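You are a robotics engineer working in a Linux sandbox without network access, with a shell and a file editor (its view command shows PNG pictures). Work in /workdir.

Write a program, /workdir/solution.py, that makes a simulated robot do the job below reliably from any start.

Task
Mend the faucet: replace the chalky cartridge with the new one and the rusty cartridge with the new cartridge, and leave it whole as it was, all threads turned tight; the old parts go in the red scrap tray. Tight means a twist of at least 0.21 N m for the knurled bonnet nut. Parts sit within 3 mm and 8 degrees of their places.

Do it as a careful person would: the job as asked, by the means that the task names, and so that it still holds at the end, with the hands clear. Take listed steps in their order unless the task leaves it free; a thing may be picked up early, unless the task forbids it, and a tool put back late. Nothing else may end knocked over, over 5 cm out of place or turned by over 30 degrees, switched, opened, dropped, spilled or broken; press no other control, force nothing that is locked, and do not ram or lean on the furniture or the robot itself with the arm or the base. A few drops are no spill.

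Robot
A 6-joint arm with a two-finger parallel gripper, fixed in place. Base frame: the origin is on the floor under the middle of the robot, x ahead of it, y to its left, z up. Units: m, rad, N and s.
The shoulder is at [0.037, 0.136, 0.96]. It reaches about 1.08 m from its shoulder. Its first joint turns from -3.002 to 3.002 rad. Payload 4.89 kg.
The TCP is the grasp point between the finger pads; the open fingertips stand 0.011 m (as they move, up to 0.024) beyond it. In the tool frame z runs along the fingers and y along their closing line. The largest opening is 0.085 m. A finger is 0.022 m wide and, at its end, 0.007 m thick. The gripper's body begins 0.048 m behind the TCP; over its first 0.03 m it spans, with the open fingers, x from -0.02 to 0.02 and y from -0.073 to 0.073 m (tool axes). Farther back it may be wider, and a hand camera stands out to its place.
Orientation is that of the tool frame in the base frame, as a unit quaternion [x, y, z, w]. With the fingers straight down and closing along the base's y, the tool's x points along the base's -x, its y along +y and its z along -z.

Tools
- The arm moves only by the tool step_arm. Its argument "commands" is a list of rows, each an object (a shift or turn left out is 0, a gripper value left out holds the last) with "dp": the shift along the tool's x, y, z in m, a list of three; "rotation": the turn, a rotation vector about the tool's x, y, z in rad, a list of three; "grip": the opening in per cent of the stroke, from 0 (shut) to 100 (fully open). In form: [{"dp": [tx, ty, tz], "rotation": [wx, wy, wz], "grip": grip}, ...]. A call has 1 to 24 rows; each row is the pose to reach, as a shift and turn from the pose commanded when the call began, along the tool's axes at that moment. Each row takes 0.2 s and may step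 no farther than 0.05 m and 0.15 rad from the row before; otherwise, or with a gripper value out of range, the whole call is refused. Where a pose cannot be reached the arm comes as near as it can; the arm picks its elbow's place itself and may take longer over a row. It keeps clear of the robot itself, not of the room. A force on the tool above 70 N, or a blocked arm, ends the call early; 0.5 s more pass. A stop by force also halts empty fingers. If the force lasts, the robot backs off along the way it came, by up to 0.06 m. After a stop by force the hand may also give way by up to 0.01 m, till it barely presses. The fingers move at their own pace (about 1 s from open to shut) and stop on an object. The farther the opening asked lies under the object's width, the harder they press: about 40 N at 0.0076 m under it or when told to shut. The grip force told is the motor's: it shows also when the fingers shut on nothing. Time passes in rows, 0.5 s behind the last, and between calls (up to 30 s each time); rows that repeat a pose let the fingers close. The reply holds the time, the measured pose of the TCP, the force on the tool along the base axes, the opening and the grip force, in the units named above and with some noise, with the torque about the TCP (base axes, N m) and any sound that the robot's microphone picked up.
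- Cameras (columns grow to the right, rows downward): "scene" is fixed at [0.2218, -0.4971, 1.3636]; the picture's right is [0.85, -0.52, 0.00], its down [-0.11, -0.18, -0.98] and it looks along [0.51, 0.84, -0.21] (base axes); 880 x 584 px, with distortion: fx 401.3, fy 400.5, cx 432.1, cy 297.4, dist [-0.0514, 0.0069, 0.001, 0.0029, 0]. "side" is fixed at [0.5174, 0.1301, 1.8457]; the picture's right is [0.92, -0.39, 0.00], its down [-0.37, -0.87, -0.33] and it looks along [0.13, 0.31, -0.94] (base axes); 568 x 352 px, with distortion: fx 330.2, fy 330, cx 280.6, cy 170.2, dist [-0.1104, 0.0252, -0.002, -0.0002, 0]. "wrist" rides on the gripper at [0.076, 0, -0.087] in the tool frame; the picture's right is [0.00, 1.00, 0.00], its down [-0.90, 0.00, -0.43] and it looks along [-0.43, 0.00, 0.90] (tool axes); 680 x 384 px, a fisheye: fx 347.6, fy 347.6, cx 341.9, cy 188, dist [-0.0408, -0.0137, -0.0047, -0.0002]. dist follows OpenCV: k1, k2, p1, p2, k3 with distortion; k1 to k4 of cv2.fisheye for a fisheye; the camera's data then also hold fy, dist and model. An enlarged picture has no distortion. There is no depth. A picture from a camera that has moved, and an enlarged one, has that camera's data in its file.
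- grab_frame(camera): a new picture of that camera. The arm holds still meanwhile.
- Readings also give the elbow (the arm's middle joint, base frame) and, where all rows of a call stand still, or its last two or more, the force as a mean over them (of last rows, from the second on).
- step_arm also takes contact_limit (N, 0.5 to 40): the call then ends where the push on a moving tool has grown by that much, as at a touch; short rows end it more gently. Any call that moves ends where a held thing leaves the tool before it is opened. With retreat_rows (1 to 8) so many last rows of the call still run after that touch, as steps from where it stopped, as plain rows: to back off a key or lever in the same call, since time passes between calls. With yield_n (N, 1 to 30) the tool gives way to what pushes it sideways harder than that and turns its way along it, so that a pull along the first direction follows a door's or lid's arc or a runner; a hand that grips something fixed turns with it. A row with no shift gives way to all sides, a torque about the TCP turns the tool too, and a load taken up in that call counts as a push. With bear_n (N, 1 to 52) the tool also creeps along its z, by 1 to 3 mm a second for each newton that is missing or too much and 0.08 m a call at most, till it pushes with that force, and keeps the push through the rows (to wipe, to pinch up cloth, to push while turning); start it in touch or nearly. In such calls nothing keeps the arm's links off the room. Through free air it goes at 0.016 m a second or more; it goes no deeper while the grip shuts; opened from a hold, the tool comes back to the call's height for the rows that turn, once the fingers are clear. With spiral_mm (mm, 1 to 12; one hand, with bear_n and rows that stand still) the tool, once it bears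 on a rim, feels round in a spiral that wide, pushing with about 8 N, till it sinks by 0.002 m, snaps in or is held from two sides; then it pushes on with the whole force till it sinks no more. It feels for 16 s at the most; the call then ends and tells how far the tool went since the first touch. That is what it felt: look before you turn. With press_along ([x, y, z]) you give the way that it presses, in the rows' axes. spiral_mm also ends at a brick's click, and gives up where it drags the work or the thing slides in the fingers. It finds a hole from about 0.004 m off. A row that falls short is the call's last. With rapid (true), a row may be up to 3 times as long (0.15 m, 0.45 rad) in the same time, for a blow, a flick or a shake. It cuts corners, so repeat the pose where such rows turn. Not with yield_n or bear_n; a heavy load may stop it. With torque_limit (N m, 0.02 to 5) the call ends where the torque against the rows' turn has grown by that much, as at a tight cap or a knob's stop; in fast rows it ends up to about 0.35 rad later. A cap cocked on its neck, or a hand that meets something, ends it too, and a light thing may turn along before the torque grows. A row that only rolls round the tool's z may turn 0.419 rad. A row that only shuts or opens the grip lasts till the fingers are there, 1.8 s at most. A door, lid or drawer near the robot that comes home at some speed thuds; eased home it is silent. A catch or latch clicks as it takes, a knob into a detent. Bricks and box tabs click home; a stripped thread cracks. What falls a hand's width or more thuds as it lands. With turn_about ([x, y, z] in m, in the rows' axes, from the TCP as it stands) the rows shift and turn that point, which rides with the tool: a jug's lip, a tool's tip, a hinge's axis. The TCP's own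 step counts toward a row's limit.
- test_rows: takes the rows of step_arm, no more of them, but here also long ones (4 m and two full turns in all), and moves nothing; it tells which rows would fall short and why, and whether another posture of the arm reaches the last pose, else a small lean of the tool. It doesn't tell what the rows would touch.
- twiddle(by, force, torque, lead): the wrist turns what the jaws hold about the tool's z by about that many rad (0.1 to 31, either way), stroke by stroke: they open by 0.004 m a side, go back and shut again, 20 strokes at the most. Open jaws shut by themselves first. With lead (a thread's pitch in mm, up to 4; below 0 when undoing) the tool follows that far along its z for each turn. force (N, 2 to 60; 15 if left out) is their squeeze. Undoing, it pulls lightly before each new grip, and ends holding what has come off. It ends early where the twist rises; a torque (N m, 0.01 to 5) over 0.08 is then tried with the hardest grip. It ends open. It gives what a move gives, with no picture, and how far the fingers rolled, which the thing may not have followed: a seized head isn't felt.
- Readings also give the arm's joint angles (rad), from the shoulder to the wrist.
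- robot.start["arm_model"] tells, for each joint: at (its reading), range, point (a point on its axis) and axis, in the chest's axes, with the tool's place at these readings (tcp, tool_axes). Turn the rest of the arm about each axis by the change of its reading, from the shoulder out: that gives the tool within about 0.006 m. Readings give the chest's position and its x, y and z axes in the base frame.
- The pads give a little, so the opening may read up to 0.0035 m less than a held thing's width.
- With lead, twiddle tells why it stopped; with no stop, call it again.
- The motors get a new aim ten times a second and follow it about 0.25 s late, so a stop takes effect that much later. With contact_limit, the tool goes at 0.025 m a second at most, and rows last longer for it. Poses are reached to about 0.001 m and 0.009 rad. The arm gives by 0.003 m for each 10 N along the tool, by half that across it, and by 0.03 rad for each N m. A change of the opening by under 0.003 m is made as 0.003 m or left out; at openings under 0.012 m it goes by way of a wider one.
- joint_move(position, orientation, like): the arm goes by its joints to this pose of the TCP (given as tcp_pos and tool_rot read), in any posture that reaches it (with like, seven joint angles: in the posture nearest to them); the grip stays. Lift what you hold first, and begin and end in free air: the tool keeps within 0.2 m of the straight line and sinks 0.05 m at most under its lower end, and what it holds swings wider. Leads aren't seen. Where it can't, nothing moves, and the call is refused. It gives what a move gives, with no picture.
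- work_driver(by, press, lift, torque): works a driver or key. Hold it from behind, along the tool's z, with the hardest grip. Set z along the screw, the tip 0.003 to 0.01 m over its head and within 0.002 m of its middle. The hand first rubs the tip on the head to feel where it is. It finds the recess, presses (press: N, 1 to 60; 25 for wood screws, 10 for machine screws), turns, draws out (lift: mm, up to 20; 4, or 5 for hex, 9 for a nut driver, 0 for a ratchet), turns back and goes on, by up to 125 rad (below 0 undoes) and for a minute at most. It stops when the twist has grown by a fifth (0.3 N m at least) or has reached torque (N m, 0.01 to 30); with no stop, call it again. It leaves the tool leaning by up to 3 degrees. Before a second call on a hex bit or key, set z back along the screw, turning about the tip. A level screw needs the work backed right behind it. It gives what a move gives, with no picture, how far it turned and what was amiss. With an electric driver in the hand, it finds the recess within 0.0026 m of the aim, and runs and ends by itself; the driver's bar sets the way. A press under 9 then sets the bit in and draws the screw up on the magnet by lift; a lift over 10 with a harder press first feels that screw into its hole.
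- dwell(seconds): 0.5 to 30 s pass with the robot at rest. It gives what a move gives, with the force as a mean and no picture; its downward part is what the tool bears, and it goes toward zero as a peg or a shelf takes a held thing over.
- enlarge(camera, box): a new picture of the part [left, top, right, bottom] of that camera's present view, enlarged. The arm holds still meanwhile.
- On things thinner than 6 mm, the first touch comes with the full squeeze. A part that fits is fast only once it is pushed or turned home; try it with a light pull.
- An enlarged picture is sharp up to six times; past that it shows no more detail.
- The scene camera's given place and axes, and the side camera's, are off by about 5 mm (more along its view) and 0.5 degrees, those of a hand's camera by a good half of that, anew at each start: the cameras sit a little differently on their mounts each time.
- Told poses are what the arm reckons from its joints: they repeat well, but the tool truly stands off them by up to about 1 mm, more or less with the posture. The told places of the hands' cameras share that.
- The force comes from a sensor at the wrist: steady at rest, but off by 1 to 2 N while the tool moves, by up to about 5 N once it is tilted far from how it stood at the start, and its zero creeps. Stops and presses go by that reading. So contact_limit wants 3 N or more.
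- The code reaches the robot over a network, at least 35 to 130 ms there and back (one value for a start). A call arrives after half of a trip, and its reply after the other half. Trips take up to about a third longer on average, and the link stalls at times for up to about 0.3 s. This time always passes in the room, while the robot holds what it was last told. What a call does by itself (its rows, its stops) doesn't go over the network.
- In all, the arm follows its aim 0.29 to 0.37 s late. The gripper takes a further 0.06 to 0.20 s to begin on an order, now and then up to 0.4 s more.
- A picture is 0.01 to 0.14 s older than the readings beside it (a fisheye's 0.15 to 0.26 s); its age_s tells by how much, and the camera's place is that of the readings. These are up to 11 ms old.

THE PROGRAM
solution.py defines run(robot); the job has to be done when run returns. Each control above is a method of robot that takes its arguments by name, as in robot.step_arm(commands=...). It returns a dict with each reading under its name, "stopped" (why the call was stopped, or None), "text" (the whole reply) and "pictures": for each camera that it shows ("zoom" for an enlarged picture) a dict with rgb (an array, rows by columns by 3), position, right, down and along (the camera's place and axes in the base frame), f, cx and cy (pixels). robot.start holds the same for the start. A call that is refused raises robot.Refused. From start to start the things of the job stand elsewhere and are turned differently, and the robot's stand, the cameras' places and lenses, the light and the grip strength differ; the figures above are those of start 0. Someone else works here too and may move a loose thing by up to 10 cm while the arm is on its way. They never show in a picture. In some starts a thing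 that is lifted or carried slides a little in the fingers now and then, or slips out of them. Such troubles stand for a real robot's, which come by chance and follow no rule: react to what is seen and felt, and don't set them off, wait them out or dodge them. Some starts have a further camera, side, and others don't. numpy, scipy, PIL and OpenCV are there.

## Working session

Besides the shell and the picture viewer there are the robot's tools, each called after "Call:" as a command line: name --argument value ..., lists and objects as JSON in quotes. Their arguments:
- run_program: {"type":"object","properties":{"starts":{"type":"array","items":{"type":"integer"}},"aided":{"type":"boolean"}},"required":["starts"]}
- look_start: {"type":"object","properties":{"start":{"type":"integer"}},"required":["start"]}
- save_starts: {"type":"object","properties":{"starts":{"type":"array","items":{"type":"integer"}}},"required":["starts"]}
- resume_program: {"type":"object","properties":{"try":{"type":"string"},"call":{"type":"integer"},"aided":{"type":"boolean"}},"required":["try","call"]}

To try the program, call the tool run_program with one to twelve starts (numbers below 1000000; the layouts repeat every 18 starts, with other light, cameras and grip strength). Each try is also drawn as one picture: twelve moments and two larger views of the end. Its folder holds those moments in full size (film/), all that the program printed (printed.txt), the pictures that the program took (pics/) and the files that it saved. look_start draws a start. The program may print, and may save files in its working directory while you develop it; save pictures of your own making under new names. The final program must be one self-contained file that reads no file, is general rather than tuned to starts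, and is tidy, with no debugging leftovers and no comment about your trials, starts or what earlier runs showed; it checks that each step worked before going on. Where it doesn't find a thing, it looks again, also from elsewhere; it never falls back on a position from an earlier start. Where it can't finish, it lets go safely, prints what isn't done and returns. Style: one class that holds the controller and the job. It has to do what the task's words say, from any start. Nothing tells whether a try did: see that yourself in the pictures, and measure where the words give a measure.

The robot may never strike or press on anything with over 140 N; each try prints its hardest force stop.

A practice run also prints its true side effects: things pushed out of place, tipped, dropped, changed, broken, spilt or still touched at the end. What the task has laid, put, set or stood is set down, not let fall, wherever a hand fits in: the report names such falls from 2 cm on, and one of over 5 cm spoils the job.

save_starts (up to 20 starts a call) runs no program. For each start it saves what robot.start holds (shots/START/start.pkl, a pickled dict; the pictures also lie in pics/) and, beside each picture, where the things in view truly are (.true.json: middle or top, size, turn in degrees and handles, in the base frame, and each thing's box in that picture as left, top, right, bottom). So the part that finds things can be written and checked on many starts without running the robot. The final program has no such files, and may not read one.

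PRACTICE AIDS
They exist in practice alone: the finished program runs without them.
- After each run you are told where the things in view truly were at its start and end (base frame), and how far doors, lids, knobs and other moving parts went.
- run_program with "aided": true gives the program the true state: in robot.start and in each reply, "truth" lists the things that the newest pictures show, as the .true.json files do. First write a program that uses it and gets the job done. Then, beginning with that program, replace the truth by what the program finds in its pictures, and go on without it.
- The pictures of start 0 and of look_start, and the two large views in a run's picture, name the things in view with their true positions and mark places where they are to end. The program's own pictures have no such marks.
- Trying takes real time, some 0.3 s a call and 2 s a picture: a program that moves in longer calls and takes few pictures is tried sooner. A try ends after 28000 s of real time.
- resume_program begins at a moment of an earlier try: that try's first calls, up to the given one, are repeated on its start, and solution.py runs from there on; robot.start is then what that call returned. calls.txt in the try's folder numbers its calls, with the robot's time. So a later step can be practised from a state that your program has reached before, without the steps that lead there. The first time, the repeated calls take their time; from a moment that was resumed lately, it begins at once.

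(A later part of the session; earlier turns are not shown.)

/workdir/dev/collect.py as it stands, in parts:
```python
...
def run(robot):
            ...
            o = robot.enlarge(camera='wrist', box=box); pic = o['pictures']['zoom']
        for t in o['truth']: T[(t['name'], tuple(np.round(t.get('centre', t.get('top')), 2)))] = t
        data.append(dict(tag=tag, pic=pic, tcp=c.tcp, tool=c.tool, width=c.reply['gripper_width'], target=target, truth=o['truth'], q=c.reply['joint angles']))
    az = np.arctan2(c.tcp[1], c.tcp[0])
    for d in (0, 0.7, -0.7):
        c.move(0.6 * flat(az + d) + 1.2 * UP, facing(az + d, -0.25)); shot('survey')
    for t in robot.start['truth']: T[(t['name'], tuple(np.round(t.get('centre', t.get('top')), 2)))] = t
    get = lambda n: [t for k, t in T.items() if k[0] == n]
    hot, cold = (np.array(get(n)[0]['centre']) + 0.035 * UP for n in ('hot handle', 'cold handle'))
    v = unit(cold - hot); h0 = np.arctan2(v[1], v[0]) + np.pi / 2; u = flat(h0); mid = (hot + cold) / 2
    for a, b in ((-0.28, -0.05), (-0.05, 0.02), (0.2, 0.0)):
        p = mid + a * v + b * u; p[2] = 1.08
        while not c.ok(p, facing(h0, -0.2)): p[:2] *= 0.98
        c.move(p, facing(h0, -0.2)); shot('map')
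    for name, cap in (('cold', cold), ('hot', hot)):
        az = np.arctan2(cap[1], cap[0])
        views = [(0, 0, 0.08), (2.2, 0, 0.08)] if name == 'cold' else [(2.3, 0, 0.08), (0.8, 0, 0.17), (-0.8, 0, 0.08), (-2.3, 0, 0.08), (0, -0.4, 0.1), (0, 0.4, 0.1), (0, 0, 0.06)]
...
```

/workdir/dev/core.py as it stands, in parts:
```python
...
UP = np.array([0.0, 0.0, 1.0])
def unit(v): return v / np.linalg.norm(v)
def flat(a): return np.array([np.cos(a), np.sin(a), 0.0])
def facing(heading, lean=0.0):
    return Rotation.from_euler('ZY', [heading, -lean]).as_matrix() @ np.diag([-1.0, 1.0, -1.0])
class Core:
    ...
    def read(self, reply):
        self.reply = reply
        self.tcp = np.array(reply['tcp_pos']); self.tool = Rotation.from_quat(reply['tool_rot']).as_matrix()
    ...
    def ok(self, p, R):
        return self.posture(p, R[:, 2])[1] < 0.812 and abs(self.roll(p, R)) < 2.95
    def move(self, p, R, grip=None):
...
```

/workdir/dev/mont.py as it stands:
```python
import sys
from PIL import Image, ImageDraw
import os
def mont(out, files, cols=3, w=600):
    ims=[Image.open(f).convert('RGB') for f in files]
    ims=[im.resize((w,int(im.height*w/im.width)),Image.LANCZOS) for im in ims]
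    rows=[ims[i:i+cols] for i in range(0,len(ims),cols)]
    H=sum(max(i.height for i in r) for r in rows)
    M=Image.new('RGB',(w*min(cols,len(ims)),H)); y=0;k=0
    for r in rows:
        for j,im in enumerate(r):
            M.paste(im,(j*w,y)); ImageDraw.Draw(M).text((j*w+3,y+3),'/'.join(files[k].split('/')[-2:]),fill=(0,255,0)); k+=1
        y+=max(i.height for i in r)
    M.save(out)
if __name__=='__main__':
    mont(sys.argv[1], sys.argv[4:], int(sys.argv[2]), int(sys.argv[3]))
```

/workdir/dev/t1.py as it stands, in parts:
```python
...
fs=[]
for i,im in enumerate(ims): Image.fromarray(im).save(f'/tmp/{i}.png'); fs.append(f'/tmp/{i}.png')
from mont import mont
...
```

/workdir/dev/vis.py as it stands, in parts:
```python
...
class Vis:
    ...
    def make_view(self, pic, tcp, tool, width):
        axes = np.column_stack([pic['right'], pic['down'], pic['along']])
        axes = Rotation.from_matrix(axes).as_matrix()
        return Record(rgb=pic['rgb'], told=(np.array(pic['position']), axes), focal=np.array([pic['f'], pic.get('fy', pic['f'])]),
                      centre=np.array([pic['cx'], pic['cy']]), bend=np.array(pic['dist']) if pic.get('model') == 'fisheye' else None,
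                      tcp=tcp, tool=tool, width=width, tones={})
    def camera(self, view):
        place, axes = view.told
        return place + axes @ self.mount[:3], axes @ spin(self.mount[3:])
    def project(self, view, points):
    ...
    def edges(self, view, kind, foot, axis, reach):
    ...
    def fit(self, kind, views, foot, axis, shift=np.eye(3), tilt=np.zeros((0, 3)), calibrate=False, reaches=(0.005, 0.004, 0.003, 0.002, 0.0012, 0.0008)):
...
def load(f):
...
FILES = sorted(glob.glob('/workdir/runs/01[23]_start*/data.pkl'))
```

View /workdir/pics/m.png

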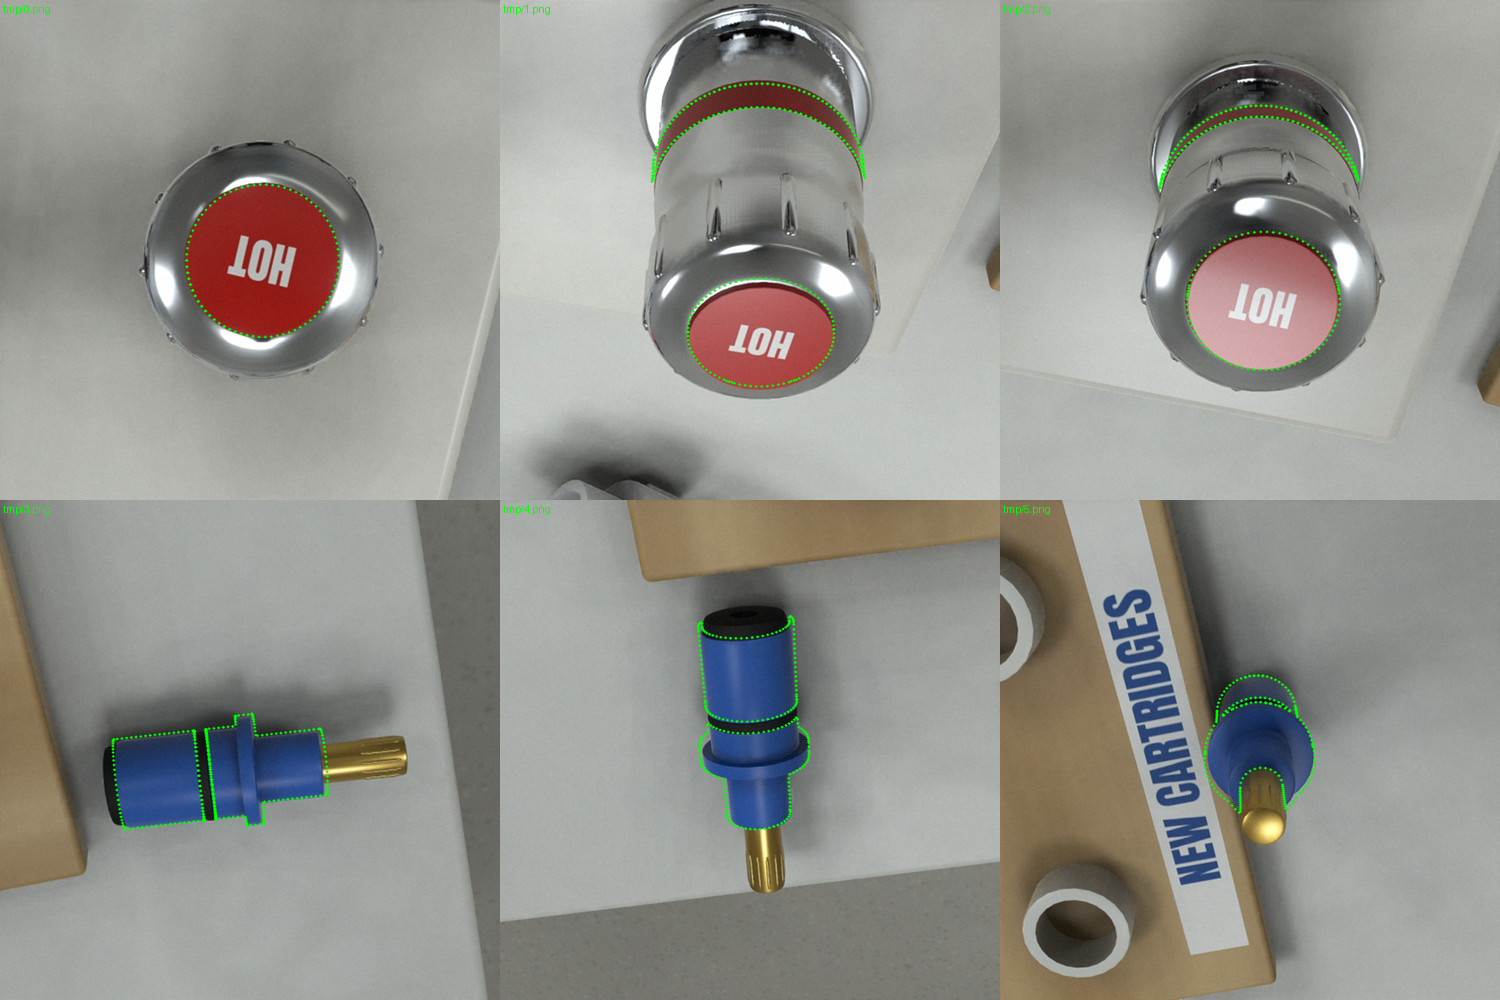

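View /workdir/start0/pics/000_scene.png

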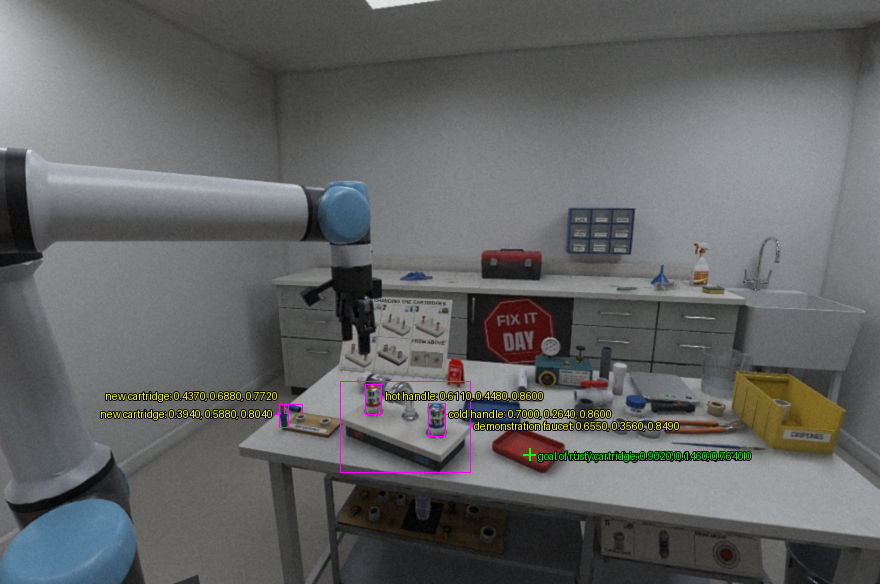

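```bash
cd /workdir && for d in 003 004 005 006 007 008 009 010 011; do echo $d: $(ls runs/${d}_start1 | tr '\n' ' ') "| pics:" $(ls runs/${d}_start1/pics 2>/dev/null | grep png | tr '\n' ' '); done; cat dev/base.py
```

```text
003: calls.txt card2.pkl card2.png fauc.pkl fauc.png film film.png pics poster.pkl poster.png printed.txt solution.py w1.pkl w1.png w2.pkl w2.png w2z.pkl w2z.png w3.pkl w3.png w3z.pkl w3z.png w4.pkl w4.png w4z.pkl w4z.png w5.pkl w5.png w5z.pkl w5z.png | pics: 000_scene.png 000_side.png 000_wrist.png 001_zoom.png 002_zoom.png 003_zoom.png 005_wrist.png 008_wrist.png 009_zoom.png 012_wrist.png 013_zoom.png 017_wrist.png 018_zoom.png 022_wrist.png 023_zoom.png
004: calls.txt cold_held.pkl cold_held.png cold_side.pkl cold_side.png cold_sidez.pkl cold_sidez.png cold_top.pkl cold_top.png cold_topz.pkl cold_topz.png film film.png hot_held.pkl hot_held.png hot_side.pkl hot_side.png hot_sidez.pkl hot_sidez.png hot_top.pkl hot_top.png hot_topz.pkl hot_topz.png pics printed.txt solution.py | pics: 000_scene.png 000_side.png 000_wrist.png 023_wrist.png 032_wrist.png 033_zoom.png 037_wrist.png 038_zoom.png 063_wrist.png 072_wrist.png 073_zoom.png 077_wrist.png 078_zoom.png
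005: at.pkl at.png calls.txt film film.png grip.pkl grip.png pics printed.txt solution.py tw0.pkl tw0.png tw1.pkl tw1.png tw2.pkl tw2.png tw3.pkl tw3.png tw4.pkl tw4.png up.pkl up.png | pics: 085_wrist.png 087_wrist.png 090_wrist.png 093_wrist.png 096_wrist.png 099_wrist.png 101_wrist.png 103_wrist.png
006: above.pkl above.png abovez.pkl abovez.png bore.pkl bore.png bore2.pkl bore2.png bore2z.pkl bore2z.png borez.pkl borez.png calls.txt film film.png in.pkl in.png newheld.pkl newheld.png newheldz.pkl newheldz.png nutdown.pkl nutdown.png nutheld.pkl nutheld.png old.pkl old.png oldheld.pkl oldheld.png oldheldz.pkl oldheldz.png pics printed.txt solution.py tray.pkl tray.png | pics: 107_zoom.png 113_wrist.png 116_zoom.png 136_wrist.png 137_zoom.png 145_wrist.png 149_wrist.png 150_zoom.png 152_wrist.png 153_zoom.png 161_wrist.png 162_zoom.png 165_wrist.png 166_zoom.png 168_zoom.png
007: a.pkl a.png b.pkl b.png calls.txt film film.png nutdown.pkl nutdown.png pics printed.txt solution.py | pics: 109_wrist.png 131_wrist.png 134_wrist.png
008: above.pkl above.png abovez.pkl abovez.png bore.pkl bore.png bore2.pkl bore2.png bore2z.pkl bore2z.png borez.pkl borez.png calls.txt film film.png in.pkl in.png newheld.pkl newheld.png newheldz.pkl newheldz.png oldheld.pkl oldheld.png oldheldz.pkl oldheldz.png pics printed.txt solution.py tray.pkl tray.png | pics: 135_wrist.png 157_wrist.png 158_zoom.png 166_wrist.png 170_wrist.png 171_zoom.png 173_wrist.png 174_zoom.png 182_wrist.png 183_zoom.png 186_wrist.png 187_zoom.png 212_zoom.png
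009: calls.txt film film.png nutheld.pkl nutheld.png on.pkl on.png on2.pkl on2.png pics printed.txt solution.py t0.pkl t0.png t1.pkl t1.png t2.pkl t2.png t3.pkl t3.png t4.pkl t4.png | pics: 223_zoom.png 245_zoom.png 254_zoom.png 272_zoom.png 291_zoom.png 309_zoom.png 327_zoom.png 344_zoom.png
010: calls.txt film film.png pics printed.txt solution.py | pics: 390_wrist.png
011: calls.txt cside.pkl cside.png csidez.pkl csidez.png film film.png hheld.pkl hheld.png hheldz.pkl hheldz.png hside.pkl hside.png hsidez.pkl hsidez.png on.pkl on.png on2.pkl on2.png pics printed.txt solution.py | pics: 400_wrist.png 401_zoom.png 428_wrist.png 437_wrist.png 440_wrist.png 441_zoom.png 445_wrist.png 446_zoom.png
import numpy as np, cv2, json
from scipy.spatial.transform import Rotation as Rot
from PIL import Image

def down(yaw, pitch=0.0):
    """tool down; the hand camera is on the side -(cos yaw, sin yaw) and looks toward (cos yaw, sin yaw)."""
    R0 = np.array([[-1,0,0],[0,1,0],[0,0,-1.0]])
    return Rot.from_euler('z',yaw).as_matrix() @ Rot.from_euler('y',-pitch).as_matrix() @ R0

class B:
    def __init__(s, robot):
        s.r = robot; s.last = robot.start; s.truth={}
        s.p = np.array(s.last['tcp_pos']); s.R = Rot.from_quat(s.last['tool_rot']).as_matrix()
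        s.note(s.last)
    def note(s, o):
        s.last = o
        return o
    def meas(s):
        return np.array(s.last['tcp_pos']), Rot.from_quat(s.last['tool_rot']).as_matrix()
    def move(s, p=None, R=None, grip=None, step=0.045, rstep=0.14, hold=0, resync=False, **kw):
        if resync: s.p, s.R = s.meas()
        p = s.p if p is None else np.array(p, float); R = s.R if R is None else R
        rv = Rot.from_matrix(s.R.T@R).as_rotvec()
        n = max(1,int(np.ceil(max(np.linalg.norm(p-s.p)/step, np.linalg.norm(rv)/rstep))))
        p0,R0=s.p.copy(),s.R.copy()
        poses=[(p0+(p-p0)*i/n, R0@Rot.from_rotvec(rv*i/n).as_matrix()) for i in range(1,n+1)]
        poses+= [poses[-1]]*hold
        while poses:
            ch,poses=poses[:24],poses[24:]
            rows=[]
            for q,Q in ch:
                row={'dp':(s.R.T@(q-s.p)).tolist(),'rotation':Rot.from_matrix(s.R.T@Q).as_rotvec().tolist()}
                if grip is not None: row['grip']=grip
                rows.append(row)
            o=s.note(s.r.step_arm(commands=rows,**kw))
            if o['stopped'] or 'bear_n' in kw or 'yield_n' in kw:
                s.p,s.R=s.meas(); return o
            s.p,s.R=ch[-1]
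        return o
    def grip(s,w):
        return s.move(grip=float(np.clip(w/0.085*100,0,100)))
    def pic(s,name,cam='wrist',box=None):
        o = s.r.grab_frame(camera=cam) if box is None else s.r.enlarge(camera=cam,box=box)
        p = o['pictures'][cam if box is None else 'zoom']
        Image.fromarray(p['rgb']).save(name+'.png')
        import pickle; pickle.dump(o,open(name+'.pkl','wb'))
        return o
    def show(s,tag=''):
        print(tag, s.last['text'].replace('\n',' | '))
    def brief(s,tag=''):
        o=s.last
        extra={k:v for k,v in o.items() if k not in('stopped','text','time_s','tcp_pos','tool_rot','wrist_force','torque','gripper_width','grasp_force','joint angles','elbow',"joints allow a turn about the tool's z of",'chest position','chest axes','truth','pictures')}
        print(tag,o.get('time_s'),'p',o.get('tcp_pos'),'F',o.get('wrist_force'),'T',o.get('torque'),'w',o.get('gripper_width'),o.get('grasp_force'),'q6',o.get('joint angles',[0])[-1],(o["stopped"] or "")[:60],{k[:14]:(v if not isinstance(v,str) else v[:150]) for k,v in extra.items() if not k.startswith("stop")} or "")
    def tr(s,o,keys=('cartridge','nut','handle')):
        for t in o.get('truth',[]):
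            if any(k in t['name'] for k in keys) and 'union' not in t['name']: print('    ',t)
```

```bash
cd /workdir && python3 dev/mont.py pics/m.png 4 480 runs/003_start1/poster.png runs/003_start1/card2.png runs/004_start1/cold_topz.png runs/004_start1/hot_sidez.png runs/008_start1/borez.png runs/008_start1/bore2z.png runs/008_start1/oldheldz.png runs/008_start1/newheldz.png runs/008_start1/abovez.png runs/009_start1/nutheld.png runs/009_start1/t4.png runs/011_start1/hheldz.png
```

```text
(no output)
```

View /workdir/pics/m.png

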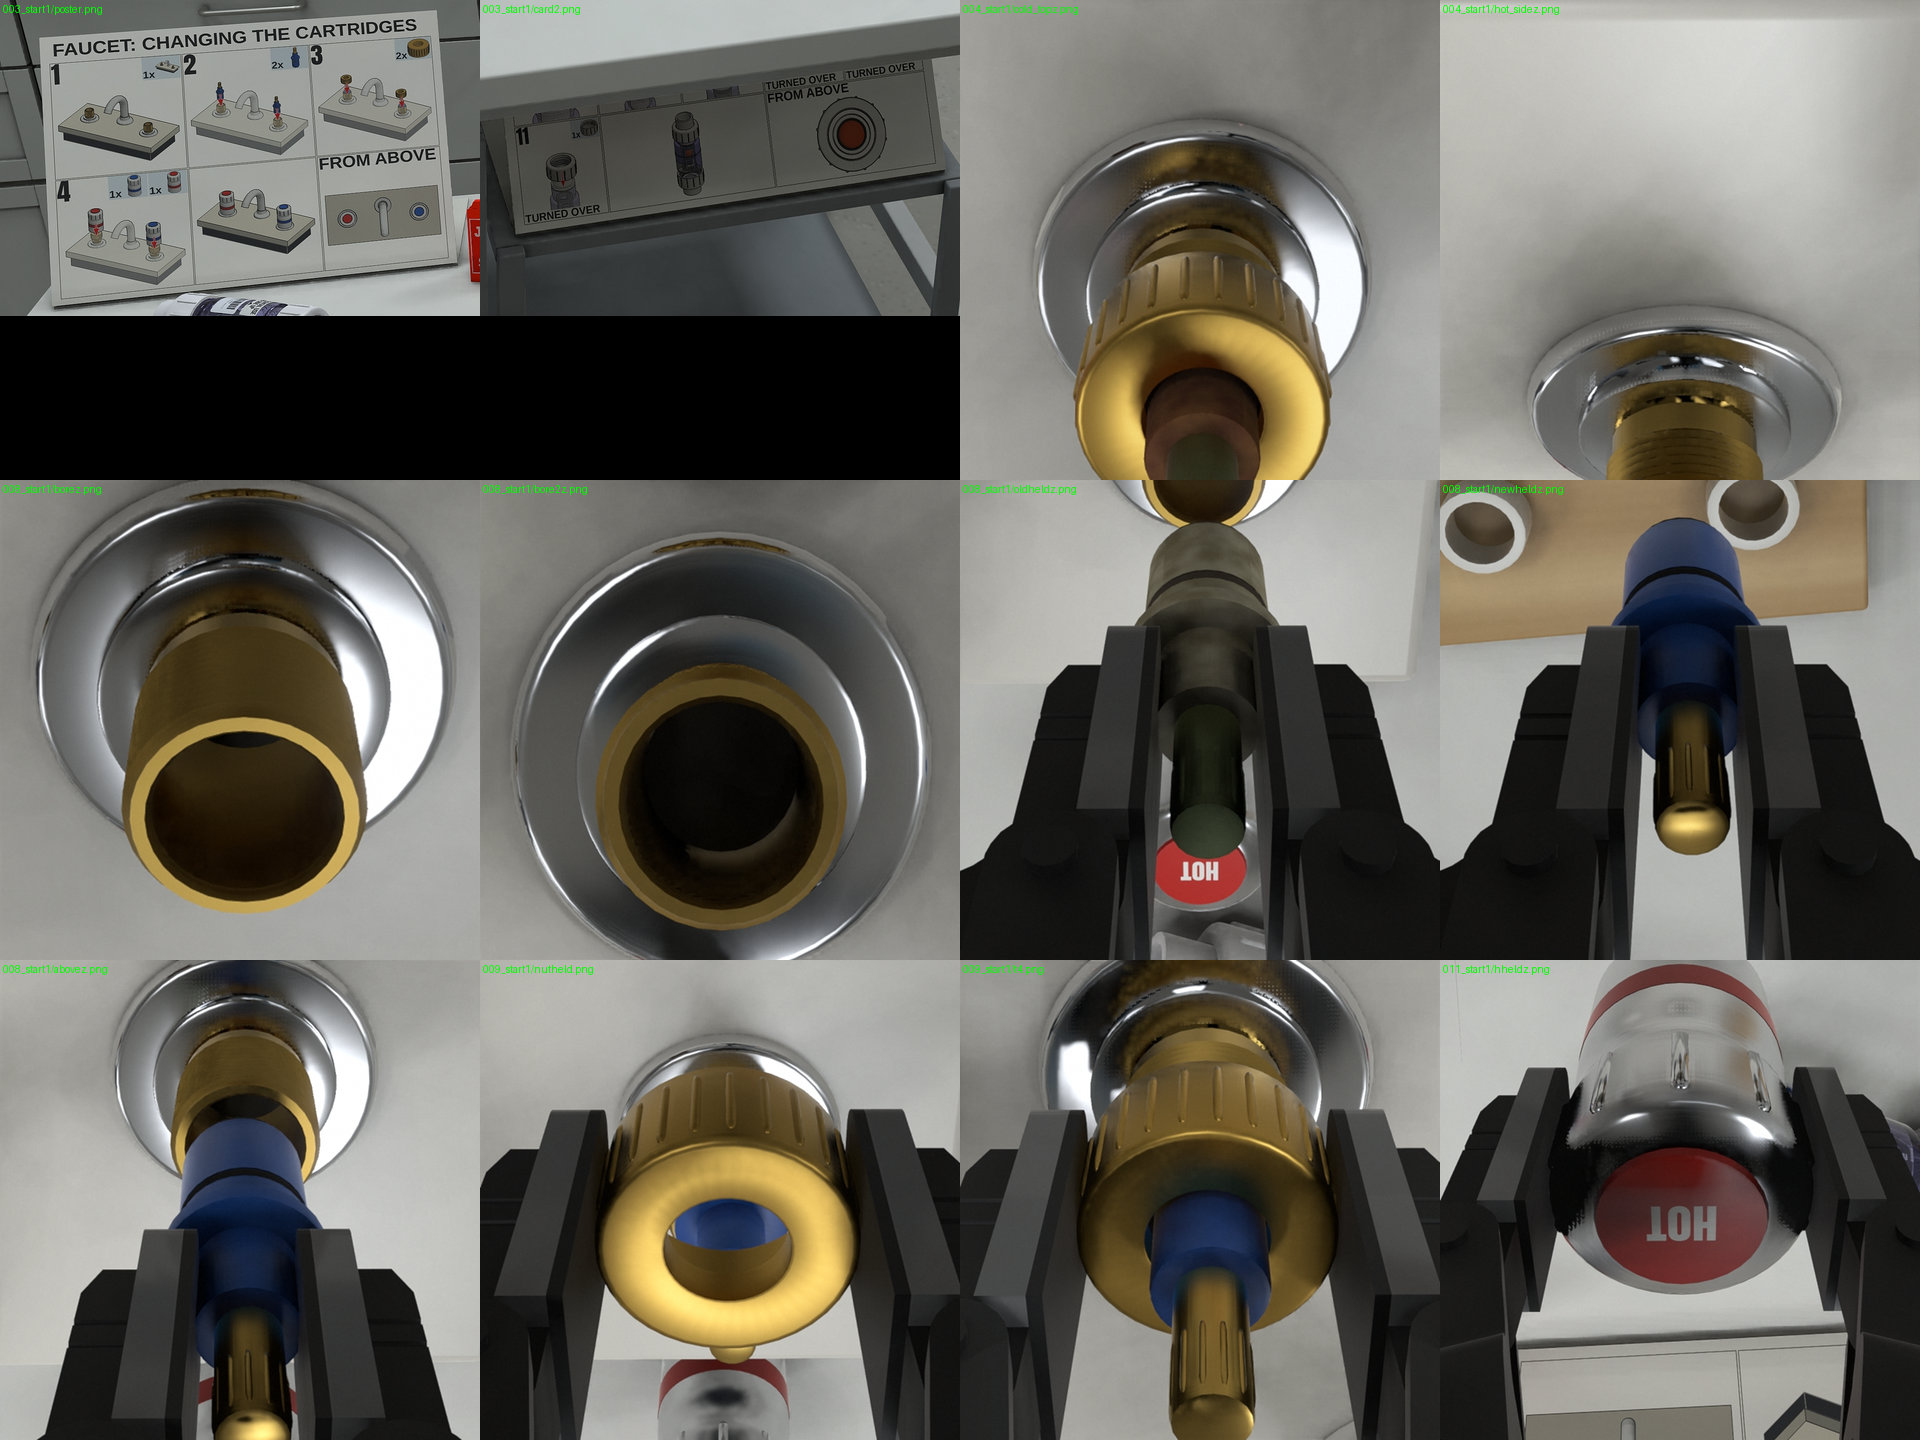

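```bash
cd /workdir/dev && cat > t2.py <<'E'
from vis import *
import time
def dimrows(V, kind_fn, dims, views, foot, axis, reach, calibrate, tilt):
    K=kind_fn(**dims); names=list(dims)
    R=[];O=[];W=[]
    for view in views:
        P,S,o,w=V.edges(view,K,foot,axis,reach)
        h=(P-foot)@axis; rad=P-foot-h[:,None]*axis; r=np.linalg.norm(rad,axis=1); rad/=r[:,None]
        cols=[]
        for n in names:
            if n[0]=='r': cols.append((np.abs(r-dims[n])<1e-6)*(S*rad).sum(1))
            else: cols.append((np.abs(h-dims[n])<1e-7)*(S@axis))
        row=[np.column_stack(cols),S]
        if tilt: 
            T=np.linalg.svd(axis[None])[2][1:]
            row.append(np.cross(P-foot,S)@T.T*25)
        if calibrate:
            eye,axes=V.camera(view); row+=[-S@axes,-np.cross(P-eye,S)@axes*2]
        R.append(np.hstack(row));O.append(o);W.append(w)
    R,O,W=np.vstack(R),np.concatenate(O),np.concatenate(W)
    W=W/(1+(O/(0.4*reach))**2)**2
    A=(R.T*W)@R+1e-3*np.eye(R.shape[1]); b=(R.T*W)@O; n=len(names)
    X=A[:n,n:]@np.linalg.inv(A[n:,n:])
    return A[:n,:n]-X@A[n:,:n], b[:n]-X@b[n:]
def H(colour='red',rc=0.013,b0=0.024,b1=0.032,rb=0.0215,c0=0.070):
    return Record(colour=colour,height=0.071,shape=[(0,b0,rb,0),(b0,b1,rb,1),(b1,0.065,rb,0),(0.065,c0,0.018,0),(c0,0.071,rc,1)])
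def C(h0,o0,o1,f0,n1,rb,rf,rn,rs,ro,rh,f1=0.032):
    return Record(colour='blue',height=0.064,shape=[(0,h0,rh,0),(h0,o0,rb,1),(o0,o1,ro,0),(o1,f0,rb,1),(f0,f1,rf,1),(f1,n1,rn,1),(n1,0.064,rs,0)])
if __name__=='__main__':
    data=[load(f) for f in FILES]
    hd=dict(rc=0.013,b0=0.024,b1=0.032,rb=0.0215,c0=0.0702)
    st=[]
    for V,D in data:
        foot=np.array(D['get']('hot handle')[0]['centre']); foot[2]=0.8243; st.append(foot)
    for it in range(5):
        A=0;b=0
        for i,(V,D) in enumerate(data):
            st[i],_,q=V.fit(H(**hd),D['views']('hot'),st[i],UP,calibrate=True,**({} if it==0 else dict(reaches=(.001,.0008))))
            a_,b_=dimrows(V,H,hd,D['views']('hot'),st[i],UP,0.0008,True,False);A=A+a_;b=b+b_
            if it==4:
                t=np.array(D['get']('hot handle')[0]['centre']); t[2]=0.8243
                c=np.array(D['get']('cold handle')[0]['centre']); c[2]=0.8243
                f,_,q2=V.fit(H('blue',**hd),D['views']('cold'),c,UP)
                print(FILES[i].split('/')[-2],(st[i]-t)*1e3,round(q,2),V.mount*1e3,(f-c)*1e3,round(q2,2),np.linalg.norm(f-st[i]).round(5))
        d=np.linalg.solve(A+1*np.eye(len(b)),b)
        for k,x in zip(hd,d): hd[k]+=x
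        print({k:round(v*1e3,2) for k,v in hd.items()})
    cd=dict(h0=0.0025,o0=0.0195,o1=0.022,f0=0.0285,n1=0.046,rb=0.0095,rf=0.0116,rn=0.007,rs=0.0042,ro=0.0097,rh=0.0087)
    st=[]
    for V,D in data:
        for i,t in enumerate(D['get']('new cartridge')):
            ax=UP if t['tilt']<10 else flat(np.radians(t['yaw']+90))
            vs=D['views']('new')[2*i:2*i+2]
            r=max((V.fit(C(**cd),vs,np.array(t['centre'])-0.032*ax*[s,s,1],ax*[s,s,1],tilt=np.eye(3)) for s in (1,-1)),key=lambda r:r[2])
            st.append([V,vs,r[0],r[1],t])
    for it in range(6):
        A=0;b=0
        for s in st:
            V,vs=s[:2]
            s[2],s[3],q=V.fit(C(**cd),vs,s[2],s[3],tilt=np.eye(3),reaches=(.0012,.0008))
            if q>0.35: a_,b_=dimrows(V,C,cd,vs,s[2],s[3],0.001,False,True);A=A+a_;b=b+b_
            if it==5: print(s[4]['tilt'],(s[2]+0.032*s[3]-s[4]['centre'])*1e3,np.degrees(np.arccos(s[3][2])).round(1),round(q,2))
        d=np.linalg.solve(A+1*np.eye(len(b)),b)
        for k,x in zip(cd,d): cd[k]+=x
        print({k:round(v*1e3,2) for k,v in cd.items()})
    pickle.dump([V.mount for V,D in data],open('mounts.pkl','wb'))
E
time python3 t2.py
```

```text
{'rc': np.float64(13.22), 'b0': np.float64(21.86), 'b1': np.float64(31.02), 'rb': np.float64(21.44), 'c0': np.float64(70.29)}
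{'rc': np.float64(13.33), 'b0': np.float64(21.08), 'b1': np.float64(30.5), 'rb': np.float64(21.48), 'c0': np.float64(70.28)}
{'rc': np.float64(13.38), 'b0': np.float64(20.73), 'b1': np.float64(30.27), 'rb': np.float64(21.5), 'c0': np.float64(70.28)}
{'rc': np.float64(13.4), 'b0': np.float64(20.57), 'b1': np.float64(30.16), 'rb': np.float64(21.5), 'c0': np.float64(70.29)}
012_start0 [-0.581  -0.2423  0.2955] 0.97 [ 0.6797 -1.4505 -1.9848  2.9866 -0.0508  0.3954] [0.0964 0.348  0.5639] 0.93 0.20416
012_start5 [0.0856 1.093  0.0897] 0.98 [ -0.6673  -0.4417   3.0818  -2.0291   4.6132 -15.1374] [ 0.2738  1.1587 -0.4425] 0.94 0.20407
013_start1 [0.1995 0.1096 0.0734] 0.97 [-0.6941  0.106   2.7258 -4.5233  3.5037  3.5298] [ 0.2404 -0.2169  0.2689] 0.93 0.20399
013_start10 [-0.461   0.6173  0.7936] 0.97 [-2.2925 -0.3724 -4.559  -2.486   3.6607  2.4541] [-0.2049 -0.0266  0.7682] 0.95 0.204
013_start12 [-0.6133  0.2527  0.5218] 0.98 [-1.641   0.3464 -3.9878  5.5359  3.9832 -6.9437] [-0.9181  0.3011  0.3017] 0.95 0.2039
013_start14 [ 0.317  -0.2813  0.9542] 0.97 [-2.1869  1.3145 -4.1397  3.557   7.6433 -6.2187] [ 0.1132 -0.9549  1.2591] 0.93 0.20398
013_start17 [-0.0336  0.2259  1.3237] 0.96 [-1.8    -0.788  -0.4838  1.0722 -4.6065 -0.7536] [0.933  0.4794 0.9229] 0.94 0.20415
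013_start2 [0.1198 0.2486 0.217 ] 0.98 [-1.3278 -0.0611  4.8595  9.1424 -2.8916 -2.4829] [ 0.0522 -0.0674  0.662 ] 0.94 0.20405
013_start3 [ 0.4899 -0.2627 -0.7063] 0.97 [ 1.5024  1.3678  1.2134  3.5082 -5.5727  6.5241] [ 0.8033 -0.8378 -0.4854] 0.93 0.20428
013_start6 [ 0.2946 -0.2404  0.6223] 0.98 [ 1.3241  0.0838  0.1507 -0.44   -4.7122  5.3093] [ 0.2258 -0.4042  0.5965] 0.95 0.20388
013_start7 [-0.4447 -0.1019  0.8143] 0.97 [ -1.3594   2.2945   0.3238  -0.0872   3.7395 -15.5406] [0.7894 0.3536 1.229 ] 0.95 0.20425
013_start9 [1.1289 0.0461 1.6863] 0.96 [ -2.7202   0.3302   0.3053   2.3052  11.8788 -18.2895] [ 0.3616 -0.0563  1.6981] 0.95 0.20403
{'rc': np.float64(13.41), 'b0': np.float64(20.49), 'b1': np.float64(30.1), 'rb': np.float64(21.5), 'c0': np.float64(70.29)}
{'h0': np.float64(2.92), 'o0': np.float64(20.18), 'o1': np.float64(22.24), 'f0': np.float64(28.93), 'n1': np.float64(46.03), 'rb': np.float64(9.36), 'rf': np.float64(11.45), 'rn': np.float64(6.81), 'rs': np.float64(4.13), 'ro': np.float64(9.5), 'rh': np.float64(8.49)}
{'h0': np.float64(3.06), 'o0': np.float64(20.38), 'o1': np.float64(22.33), 'f0': np.float64(29.12), 'n1': np.float64(46.03), 'rb': np.float64(9.32), 'rf': np.float64(11.41), 'rn': np.float64(6.75), 'rs': np.float64(4.12), 'ro': np.float64(9.43), 'rh': np.float64(8.42)}
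{'h0': np.float64(3.11), 'o0': np.float64(20.44), 'o1': np.float64(22.37), 'f0': np.float64(29.19), 'n1': np.float64(46.03), 'rb': np.float64(9.31), 'rf': np.float64(11.41), 'rn': np.float64(6.73), 'rs': np.float64(4.11), 'ro': np.float64(9.42), 'rh': np.float64(8.41)}
{'h0': np.float64(3.12), 'o0': np.float64(20.46), 'o1': np.float64(22.39), 'f0': np.float64(29.22), 'n1': np.float64(46.02), 'rb': np.float64(9.31), 'rf': np.float64(11.41), 'rn': np.float64(6.73), 'rs': np.float64(4.11), 'ro': np.float64(9.42), 'rh': np.float64(8.43)}
{'h0': np.float64(3.12), 'o0': np.float64(20.47), 'o1': np.float64(22.39), 'f0': np.float64(29.24), 'n1': np.float64(46.02), 'rb': np.float64(9.3), 'rf': np.float64(11.41), 'rn': np.float64(6.73), 'rs': np.float64(4.11), 'ro': np.float64(9.42), 'rh': np.float64(8.45)}
0 [-0.0087 -0.0298  1.096 ] 0.1 0.92
85 [ 0.3808 -0.3255  0.5631] 85.9 0.96
85 [-0.332   0.4922  0.2372] 85.3 0.95
85 [ 3.4512  2.2531 -2.2865] 101.0 0.14
85 [-0.1142 -0.0106  0.6059] 85.5 0.96
0 [-0.1704 -0.5407  0.5421] 0.1 0.85
85 [0.666  0.1698 1.6823] 86.2 0.95
0 [-0.54    0.0231  2.0555] 0.2 0.81
0 [-0.0431  0.6254  1.1414] 0.3 0.91
0 [-0.3519  0.3385  1.1818] 0.0 0.84
0 [ 0.7279 -0.9313  1.9215] 0.2 0.8
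0 [ 1.0445 -0.8012  1.4141] 0.2 0.85
85 [ 0.0403 -0.2413  2.2169] 87.1 0.89
0 [0.6888 0.4257 1.72  ] 0.1 0.89
85 [-0.2216  0.674   0.7147] 85.5 0.98
0 [-0.2303 -0.0311  1.1642] 0.2 0.95
0 [ 0.7986 -0.3601 -0.5678] 0.3 0.91
0 [ 0.3582 -0.2757 -0.12  ] 0.1 0.85
85 [ 0.1497 -0.5339  1.2811] 85.9 0.94
0 [0.6295 0.0933 1.6715] 0.1 0.89
85 [0.0405 0.199  1.5549] 85.7 0.95
85 [0.5376 0.17   1.277 ] 85.9 0.98
0 [ 0.9747 -0.1899  2.4128] 0.2 0.88
85 [ 0.6294 -0.4397  2.5301] 86.2 0.96
{'h0': np.float64(3.12), 'o0': np.float64(20.48), 'o1': np.float64(22.4), 'f0': np.float64(29.24), 'n1': np.float64(46.02), 'rb': np.float64(9.3), 'rf': np.float64(11.41), 'rn': np.float64(6.73), 'rs': np.float64(4.11), 'ro': np.float64(9.42), 'rh': np.float64(8.47)}
real	0m12.279s
user	0m11.606s
sys	0m0.531s
```

```bash
cd /workdir
cp dev/core.py solution.py && cat >> solution.py <<'E'
def run(robot):
    c=Core(robot); s=robot.start['pictures']['scene']; P=np.array(s['position']); out=[]
    al=np.array(s['along']); az=np.arctan2(al[1],al[0])
    p=P+0.55*flat(az); p[2]=P[2]-0.12
    print(p, c.ok(p,facing(0)))
    for h,g in ((az+np.pi/2,100),(az,100),(az,20),(az,45)):
        R=facing(h)
        if not c.ok(p,R): R=facing(h+np.pi)
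        c.move(p,R); c.read(robot.step_arm(commands=[dict(grip=g)]*3))
        q=c.tcp+0.07*UP-P; u=s['cx']+s['f']*(q@s['right'])/(q@al); v=s['cy']+s['f']*(q@s['down'])/(q@al)
        o=robot.enlarge(camera='scene',box=[int(u-100),int(v-90),int(u+100),int(v+90)])
        out.append((o['pictures']['zoom'],c.tcp,c.tool,c.reply['gripper_width']))
    pickle.dump(out,open('hand.pkl','wb'))
    p=np.array([0.6,0.3,1.05]); R=facing(0.4)
    for d in ([0,0,0],[0,0,0],[0.05,0,0],[0,0,0],[0,0,0],[0,0.05,0],[0,0,0],[0,0,0.05],[0,0,0],[0.0003,0,0],[0.0006,0,0],[0.0009,0,0],[0.0009,0.0004,0],[0.0009,0.0004,0.0004]):
        c.move(p+d,R); print(d,((c.tcp-p-d)*1e3).round(2),(Rotation.from_matrix(c.tool@R.T).as_rotvec()*1e3).round(1))
    for h in (1.5,-1.0,0.4):
        c.move(p,facing(h)); print(h,((c.tcp-p)*1e3).round(2),(Rotation.from_matrix(c.tool@facing(h).T).as_rotvec()*1e3).round(1))
E
```

```text
(no output)
```

Call:
run_program --starts '[0]'

```text
start 0: the program ran to its end; ended at 50 s after 29 calls; force stops 0; side effects: none; picture: runs/014_start0/film.png
truly, at the start (base frame, m): demonstration faucet middle [0.655, 0.356, 0.849], turned -64.0 degrees; new cartridge middle [0.394, 0.588, 0.804], turned 143.0 degrees; new cartridge middle [0.437, 0.688, 0.772], turned 40.0 degrees; hot handle middle [0.611, 0.448, 0.86], turned -64.0 degrees; cold handle middle [0.7, 0.264, 0.86], turned -64.0 degrees; scrap top [0.902, 0.146, 0.764], turned -73.0 degrees
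truly, at the end (base frame, m): demonstration faucet middle [0.655, 0.356, 0.849], turned -64.0 degrees; new cartridge middle [0.394, 0.588, 0.804], turned 143.0 degrees; new cartridge middle [0.437, 0.688, 0.772], turned 40.0 degrees; hot handle middle [0.611, 0.448, 0.86], turned -64.0 degrees; cold handle middle [0.7, 0.264, 0.86], turned -64.0 degrees; scrap top [0.902, 0.146, 0.764], turned -73.0 degrees; plywood cartridge holder middle [0.469, 0.561, 0.772], turned -47.0 degrees; outlet tailpiece middle [0.753, 0.578, 0.791], turned -159.0 degrees; outlet union nut middle [0.746, 0.596, 0.791], turned 21.0 degrees; red scrap tray middle [0.902, 0.146, 0.772], turned -73.0 degrees; clear check valve middle [0.724, 0.653, 0.791], turned 21.0 degrees
[ 0.50760316 -0.02718878  1.2436    ] True
[0, 0, 0] [0.3 0.  0.1] [-1.2  5.9  0.7]
[0, 0, 0] [ 0.4 -0.1  0.1] [-1.2  5.9  0.7]
[0.05, 0, 0] [-0.1  0.2  0.3] [-1.2  5.9  0.7]
[0, 0, 0] [0.2 0.  0.5] [-0.4  2.   0.7]
[0, 0, 0] [0.2 0.  0.4] [-0.4  2.   0.7]
[0, 0.05, 0] [ 0.1  0.2 -0.4] [-0.4  2.   0.7]
[0, 0, 0] [ 0.   0.2 -0.2] [-0.4  2.   0.7]
[0, 0, 0.05] [ 0.   0.1 -0.2] [-0.4  2.   0.7]
[0, 0, 0] [0.2 0.4 0.2] [-0.4  2.   0.7]
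[0.0003, 0, 0] [-0.1  0.4  0.2] [-0.4  2.   0.7]
[0.0006, 0, 0] [-0.4  0.4  0.2] [-0.4  2.   0.7]
[0.0009, 0, 0] [ 0.1 -0.4  0.1] [-0.4  2.   0.7]
[0.0009, 0.0004, 0] [ 0.1 -0.8  0.1] [-0.4  2.   0.7]
[0.0009, 0.0004, 0.0004] [ 0.6  0.  -0.2] [-0.4  2.   0.7]
1.5 [0.1 0.3 0.3] [-2.8  0.1  2.9]
-1.0 [0.  0.5 0.3] [1.  1.8 1.1]
0.4 [-0.1  0.6  0.4] [-0.4  2.   0.7]
```

```bash
cd /workdir/dev && cat > t3.py <<'E'
from vis import *
from PIL import Image
from mont import mont
V=Vis(); fs=[]
for i,(pic,tcp,tool,w) in enumerate(pickle.load(open('/workdir/runs/014_start0/hand.pkl','rb'))):
    v=V.make_view(pic,tcp,tool,w)
    a=np.arange(-0.13,0.13,0.0004); z=np.arange(-0.2,0.05,0.0004); A,Z=np.meshgrid(a,z)
    P=tcp+A[...,None]*tool[:,0 if i==0 else 1]+Z[...,None]*tool[:,2]
    px=V.project(v,P).astype(np.float32); im=cv2.remap(pic['rgb'],px[...,0],px[...,1],cv2.INTER_LINEAR)
    im=(255*(im/255)**0.6).astype(np.uint8)
    for k in range(-12,13,2):
        c=int((k*0.01+0.13)/0.0004); im[::4,c]=(0,255,0) if k else (255,0,0); cv2.putText(im,str(k),(c,620),0,0.4,(255,255,0))
    for k in range(-18,5,2):
        c=int((k*0.01+0.2)/0.0004); im[c,::4]=(0,255,0) if k else (255,0,0); cv2.putText(im,str(k),(2,c),0,0.4,(255,255,0))
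    Image.fromarray(im).save(f'/tmp/{i}.png'); fs.append(f'/tmp/{i}.png'); print(w)
mont('/workdir/pics/m.png',fs,2,650)
E
python3 t3.py
```

```text
0.0853
0.0853
0.0169
0.0389
```

View /workdir/pics/m.png

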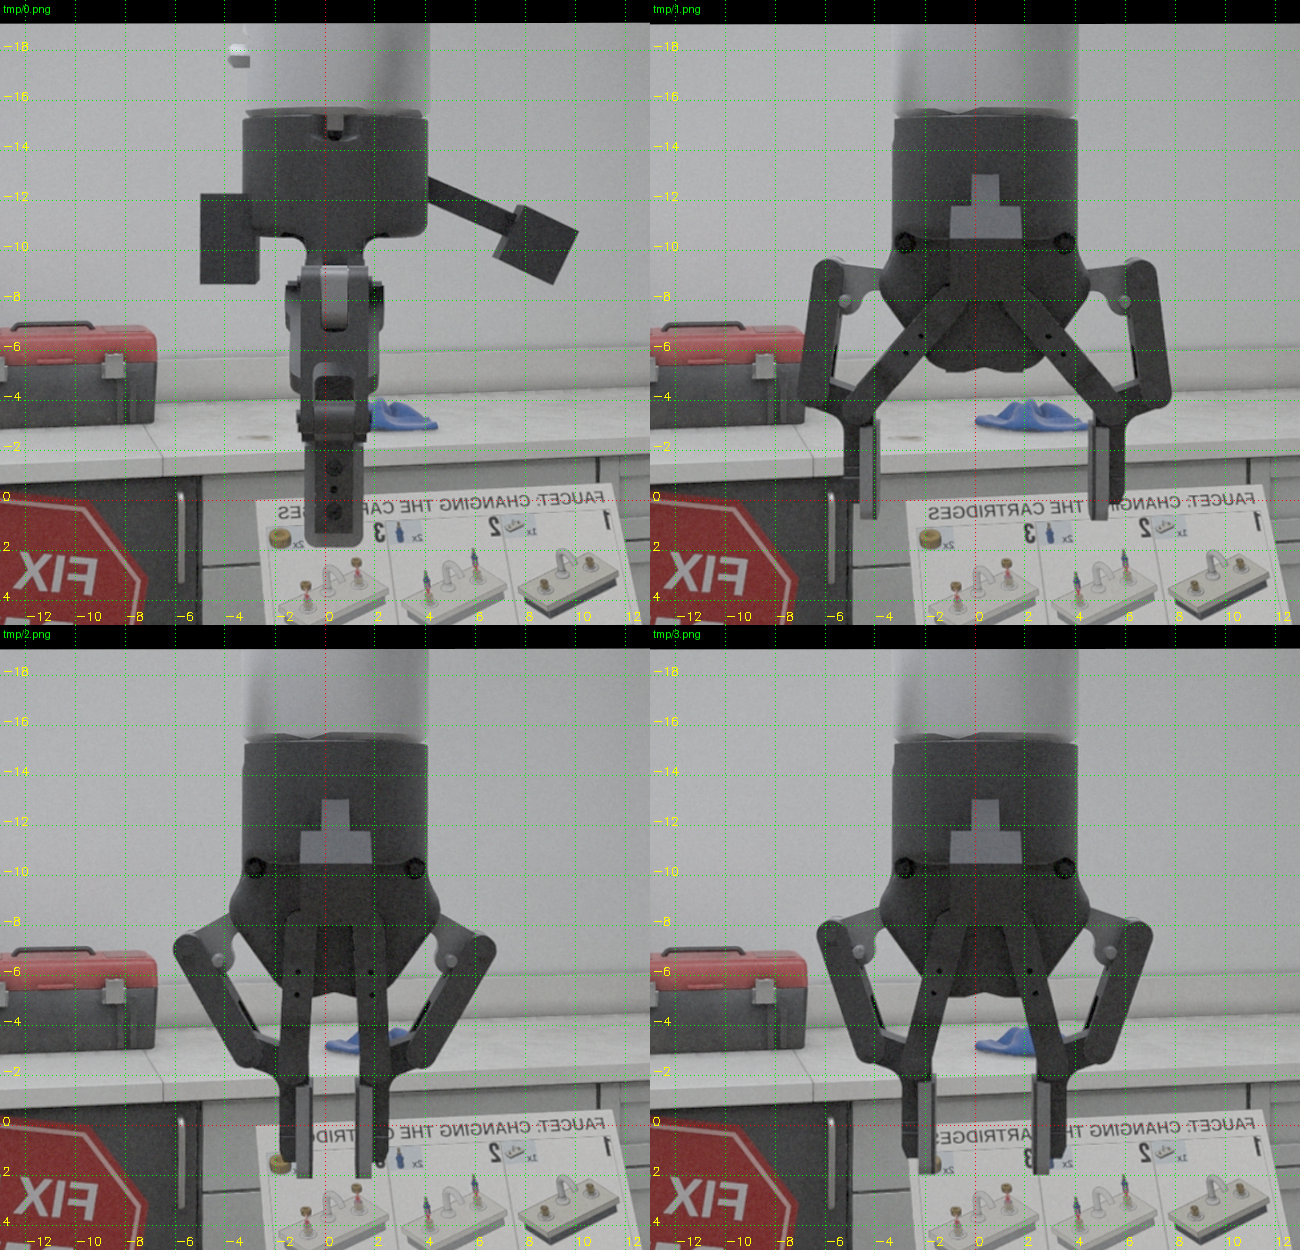

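```bash
cd /workdir/dev
cat > t4.py <<'E'
from vis import *
from PIL import Image
from mont import mont
fs=[]; M=pickle.load(open('mounts.pkl','rb'))
for i,f in enumerate(FILES):
    V,D=load(f); V.mount=M[i]
    hot,cold=(np.array(D['get'](n)[0]['centre']) for n in('hot handle','cold handle'))
    v=unit(cold-hot); u=np.cross(UP,v); mid=(hot+cold)/2; mid[2]=0.76
    A,B=np.meshgrid(np.arange(-0.55,0.5,0.0017),np.arange(0.45,-0.25,-0.0017))
    P=mid+A[...,None]*v+B[...,None]*u
    out=np.zeros(P.shape,np.uint8); best=np.full(A.shape,1e9)
    for w in D['views']('map')+D['views']('survey'):
        px=V.project(w,P).astype(np.float32); im=cv2.remap(w.rgb,px[...,0],px[...,1],cv2.INTER_LINEAR)
        ok=(px[...,0]>0)&(px[...,0]<679)&(px[...,1]>0)&(px[...,1]<383)&~((px[...,1]>250)&(abs(px[...,0]-340)>60)&(abs(px[...,0]-340)<260))
        d=np.linalg.norm(P-w.told[0],axis=-1); m=ok&(d<best); out[m]=im[m]; best[m]=d[m]
    r=np.linalg.norm(P[...,:2]-[0.06,0],axis=-1); out[abs(r-0.92)<0.001]=(255,0,255)
    Image.fromarray(out).save(f"/tmp/{f.split('/')[-2]}.png"); fs.append(f"/tmp/{f.split('/')[-2]}.png")
mont('/workdir/pics/m.png',fs,3,618)
import json
print(set(t['name'] for f in glob.glob('/workdir/shots/*/pics/*.true.json') for t in (lambda j: j if isinstance(j,list) else j.get('things',j))(json.load(open(f)))))
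E
python3 t4.py
```

```text
{'cold handle', 'grey union nut', 'grey tailpiece', 'demonstration faucet', 'new cartridge', 'blue parts tray', 'red scrap tray', 'scrap', 'plywood cartridge holder', 'hot handle', 'grey pipe union'}
```

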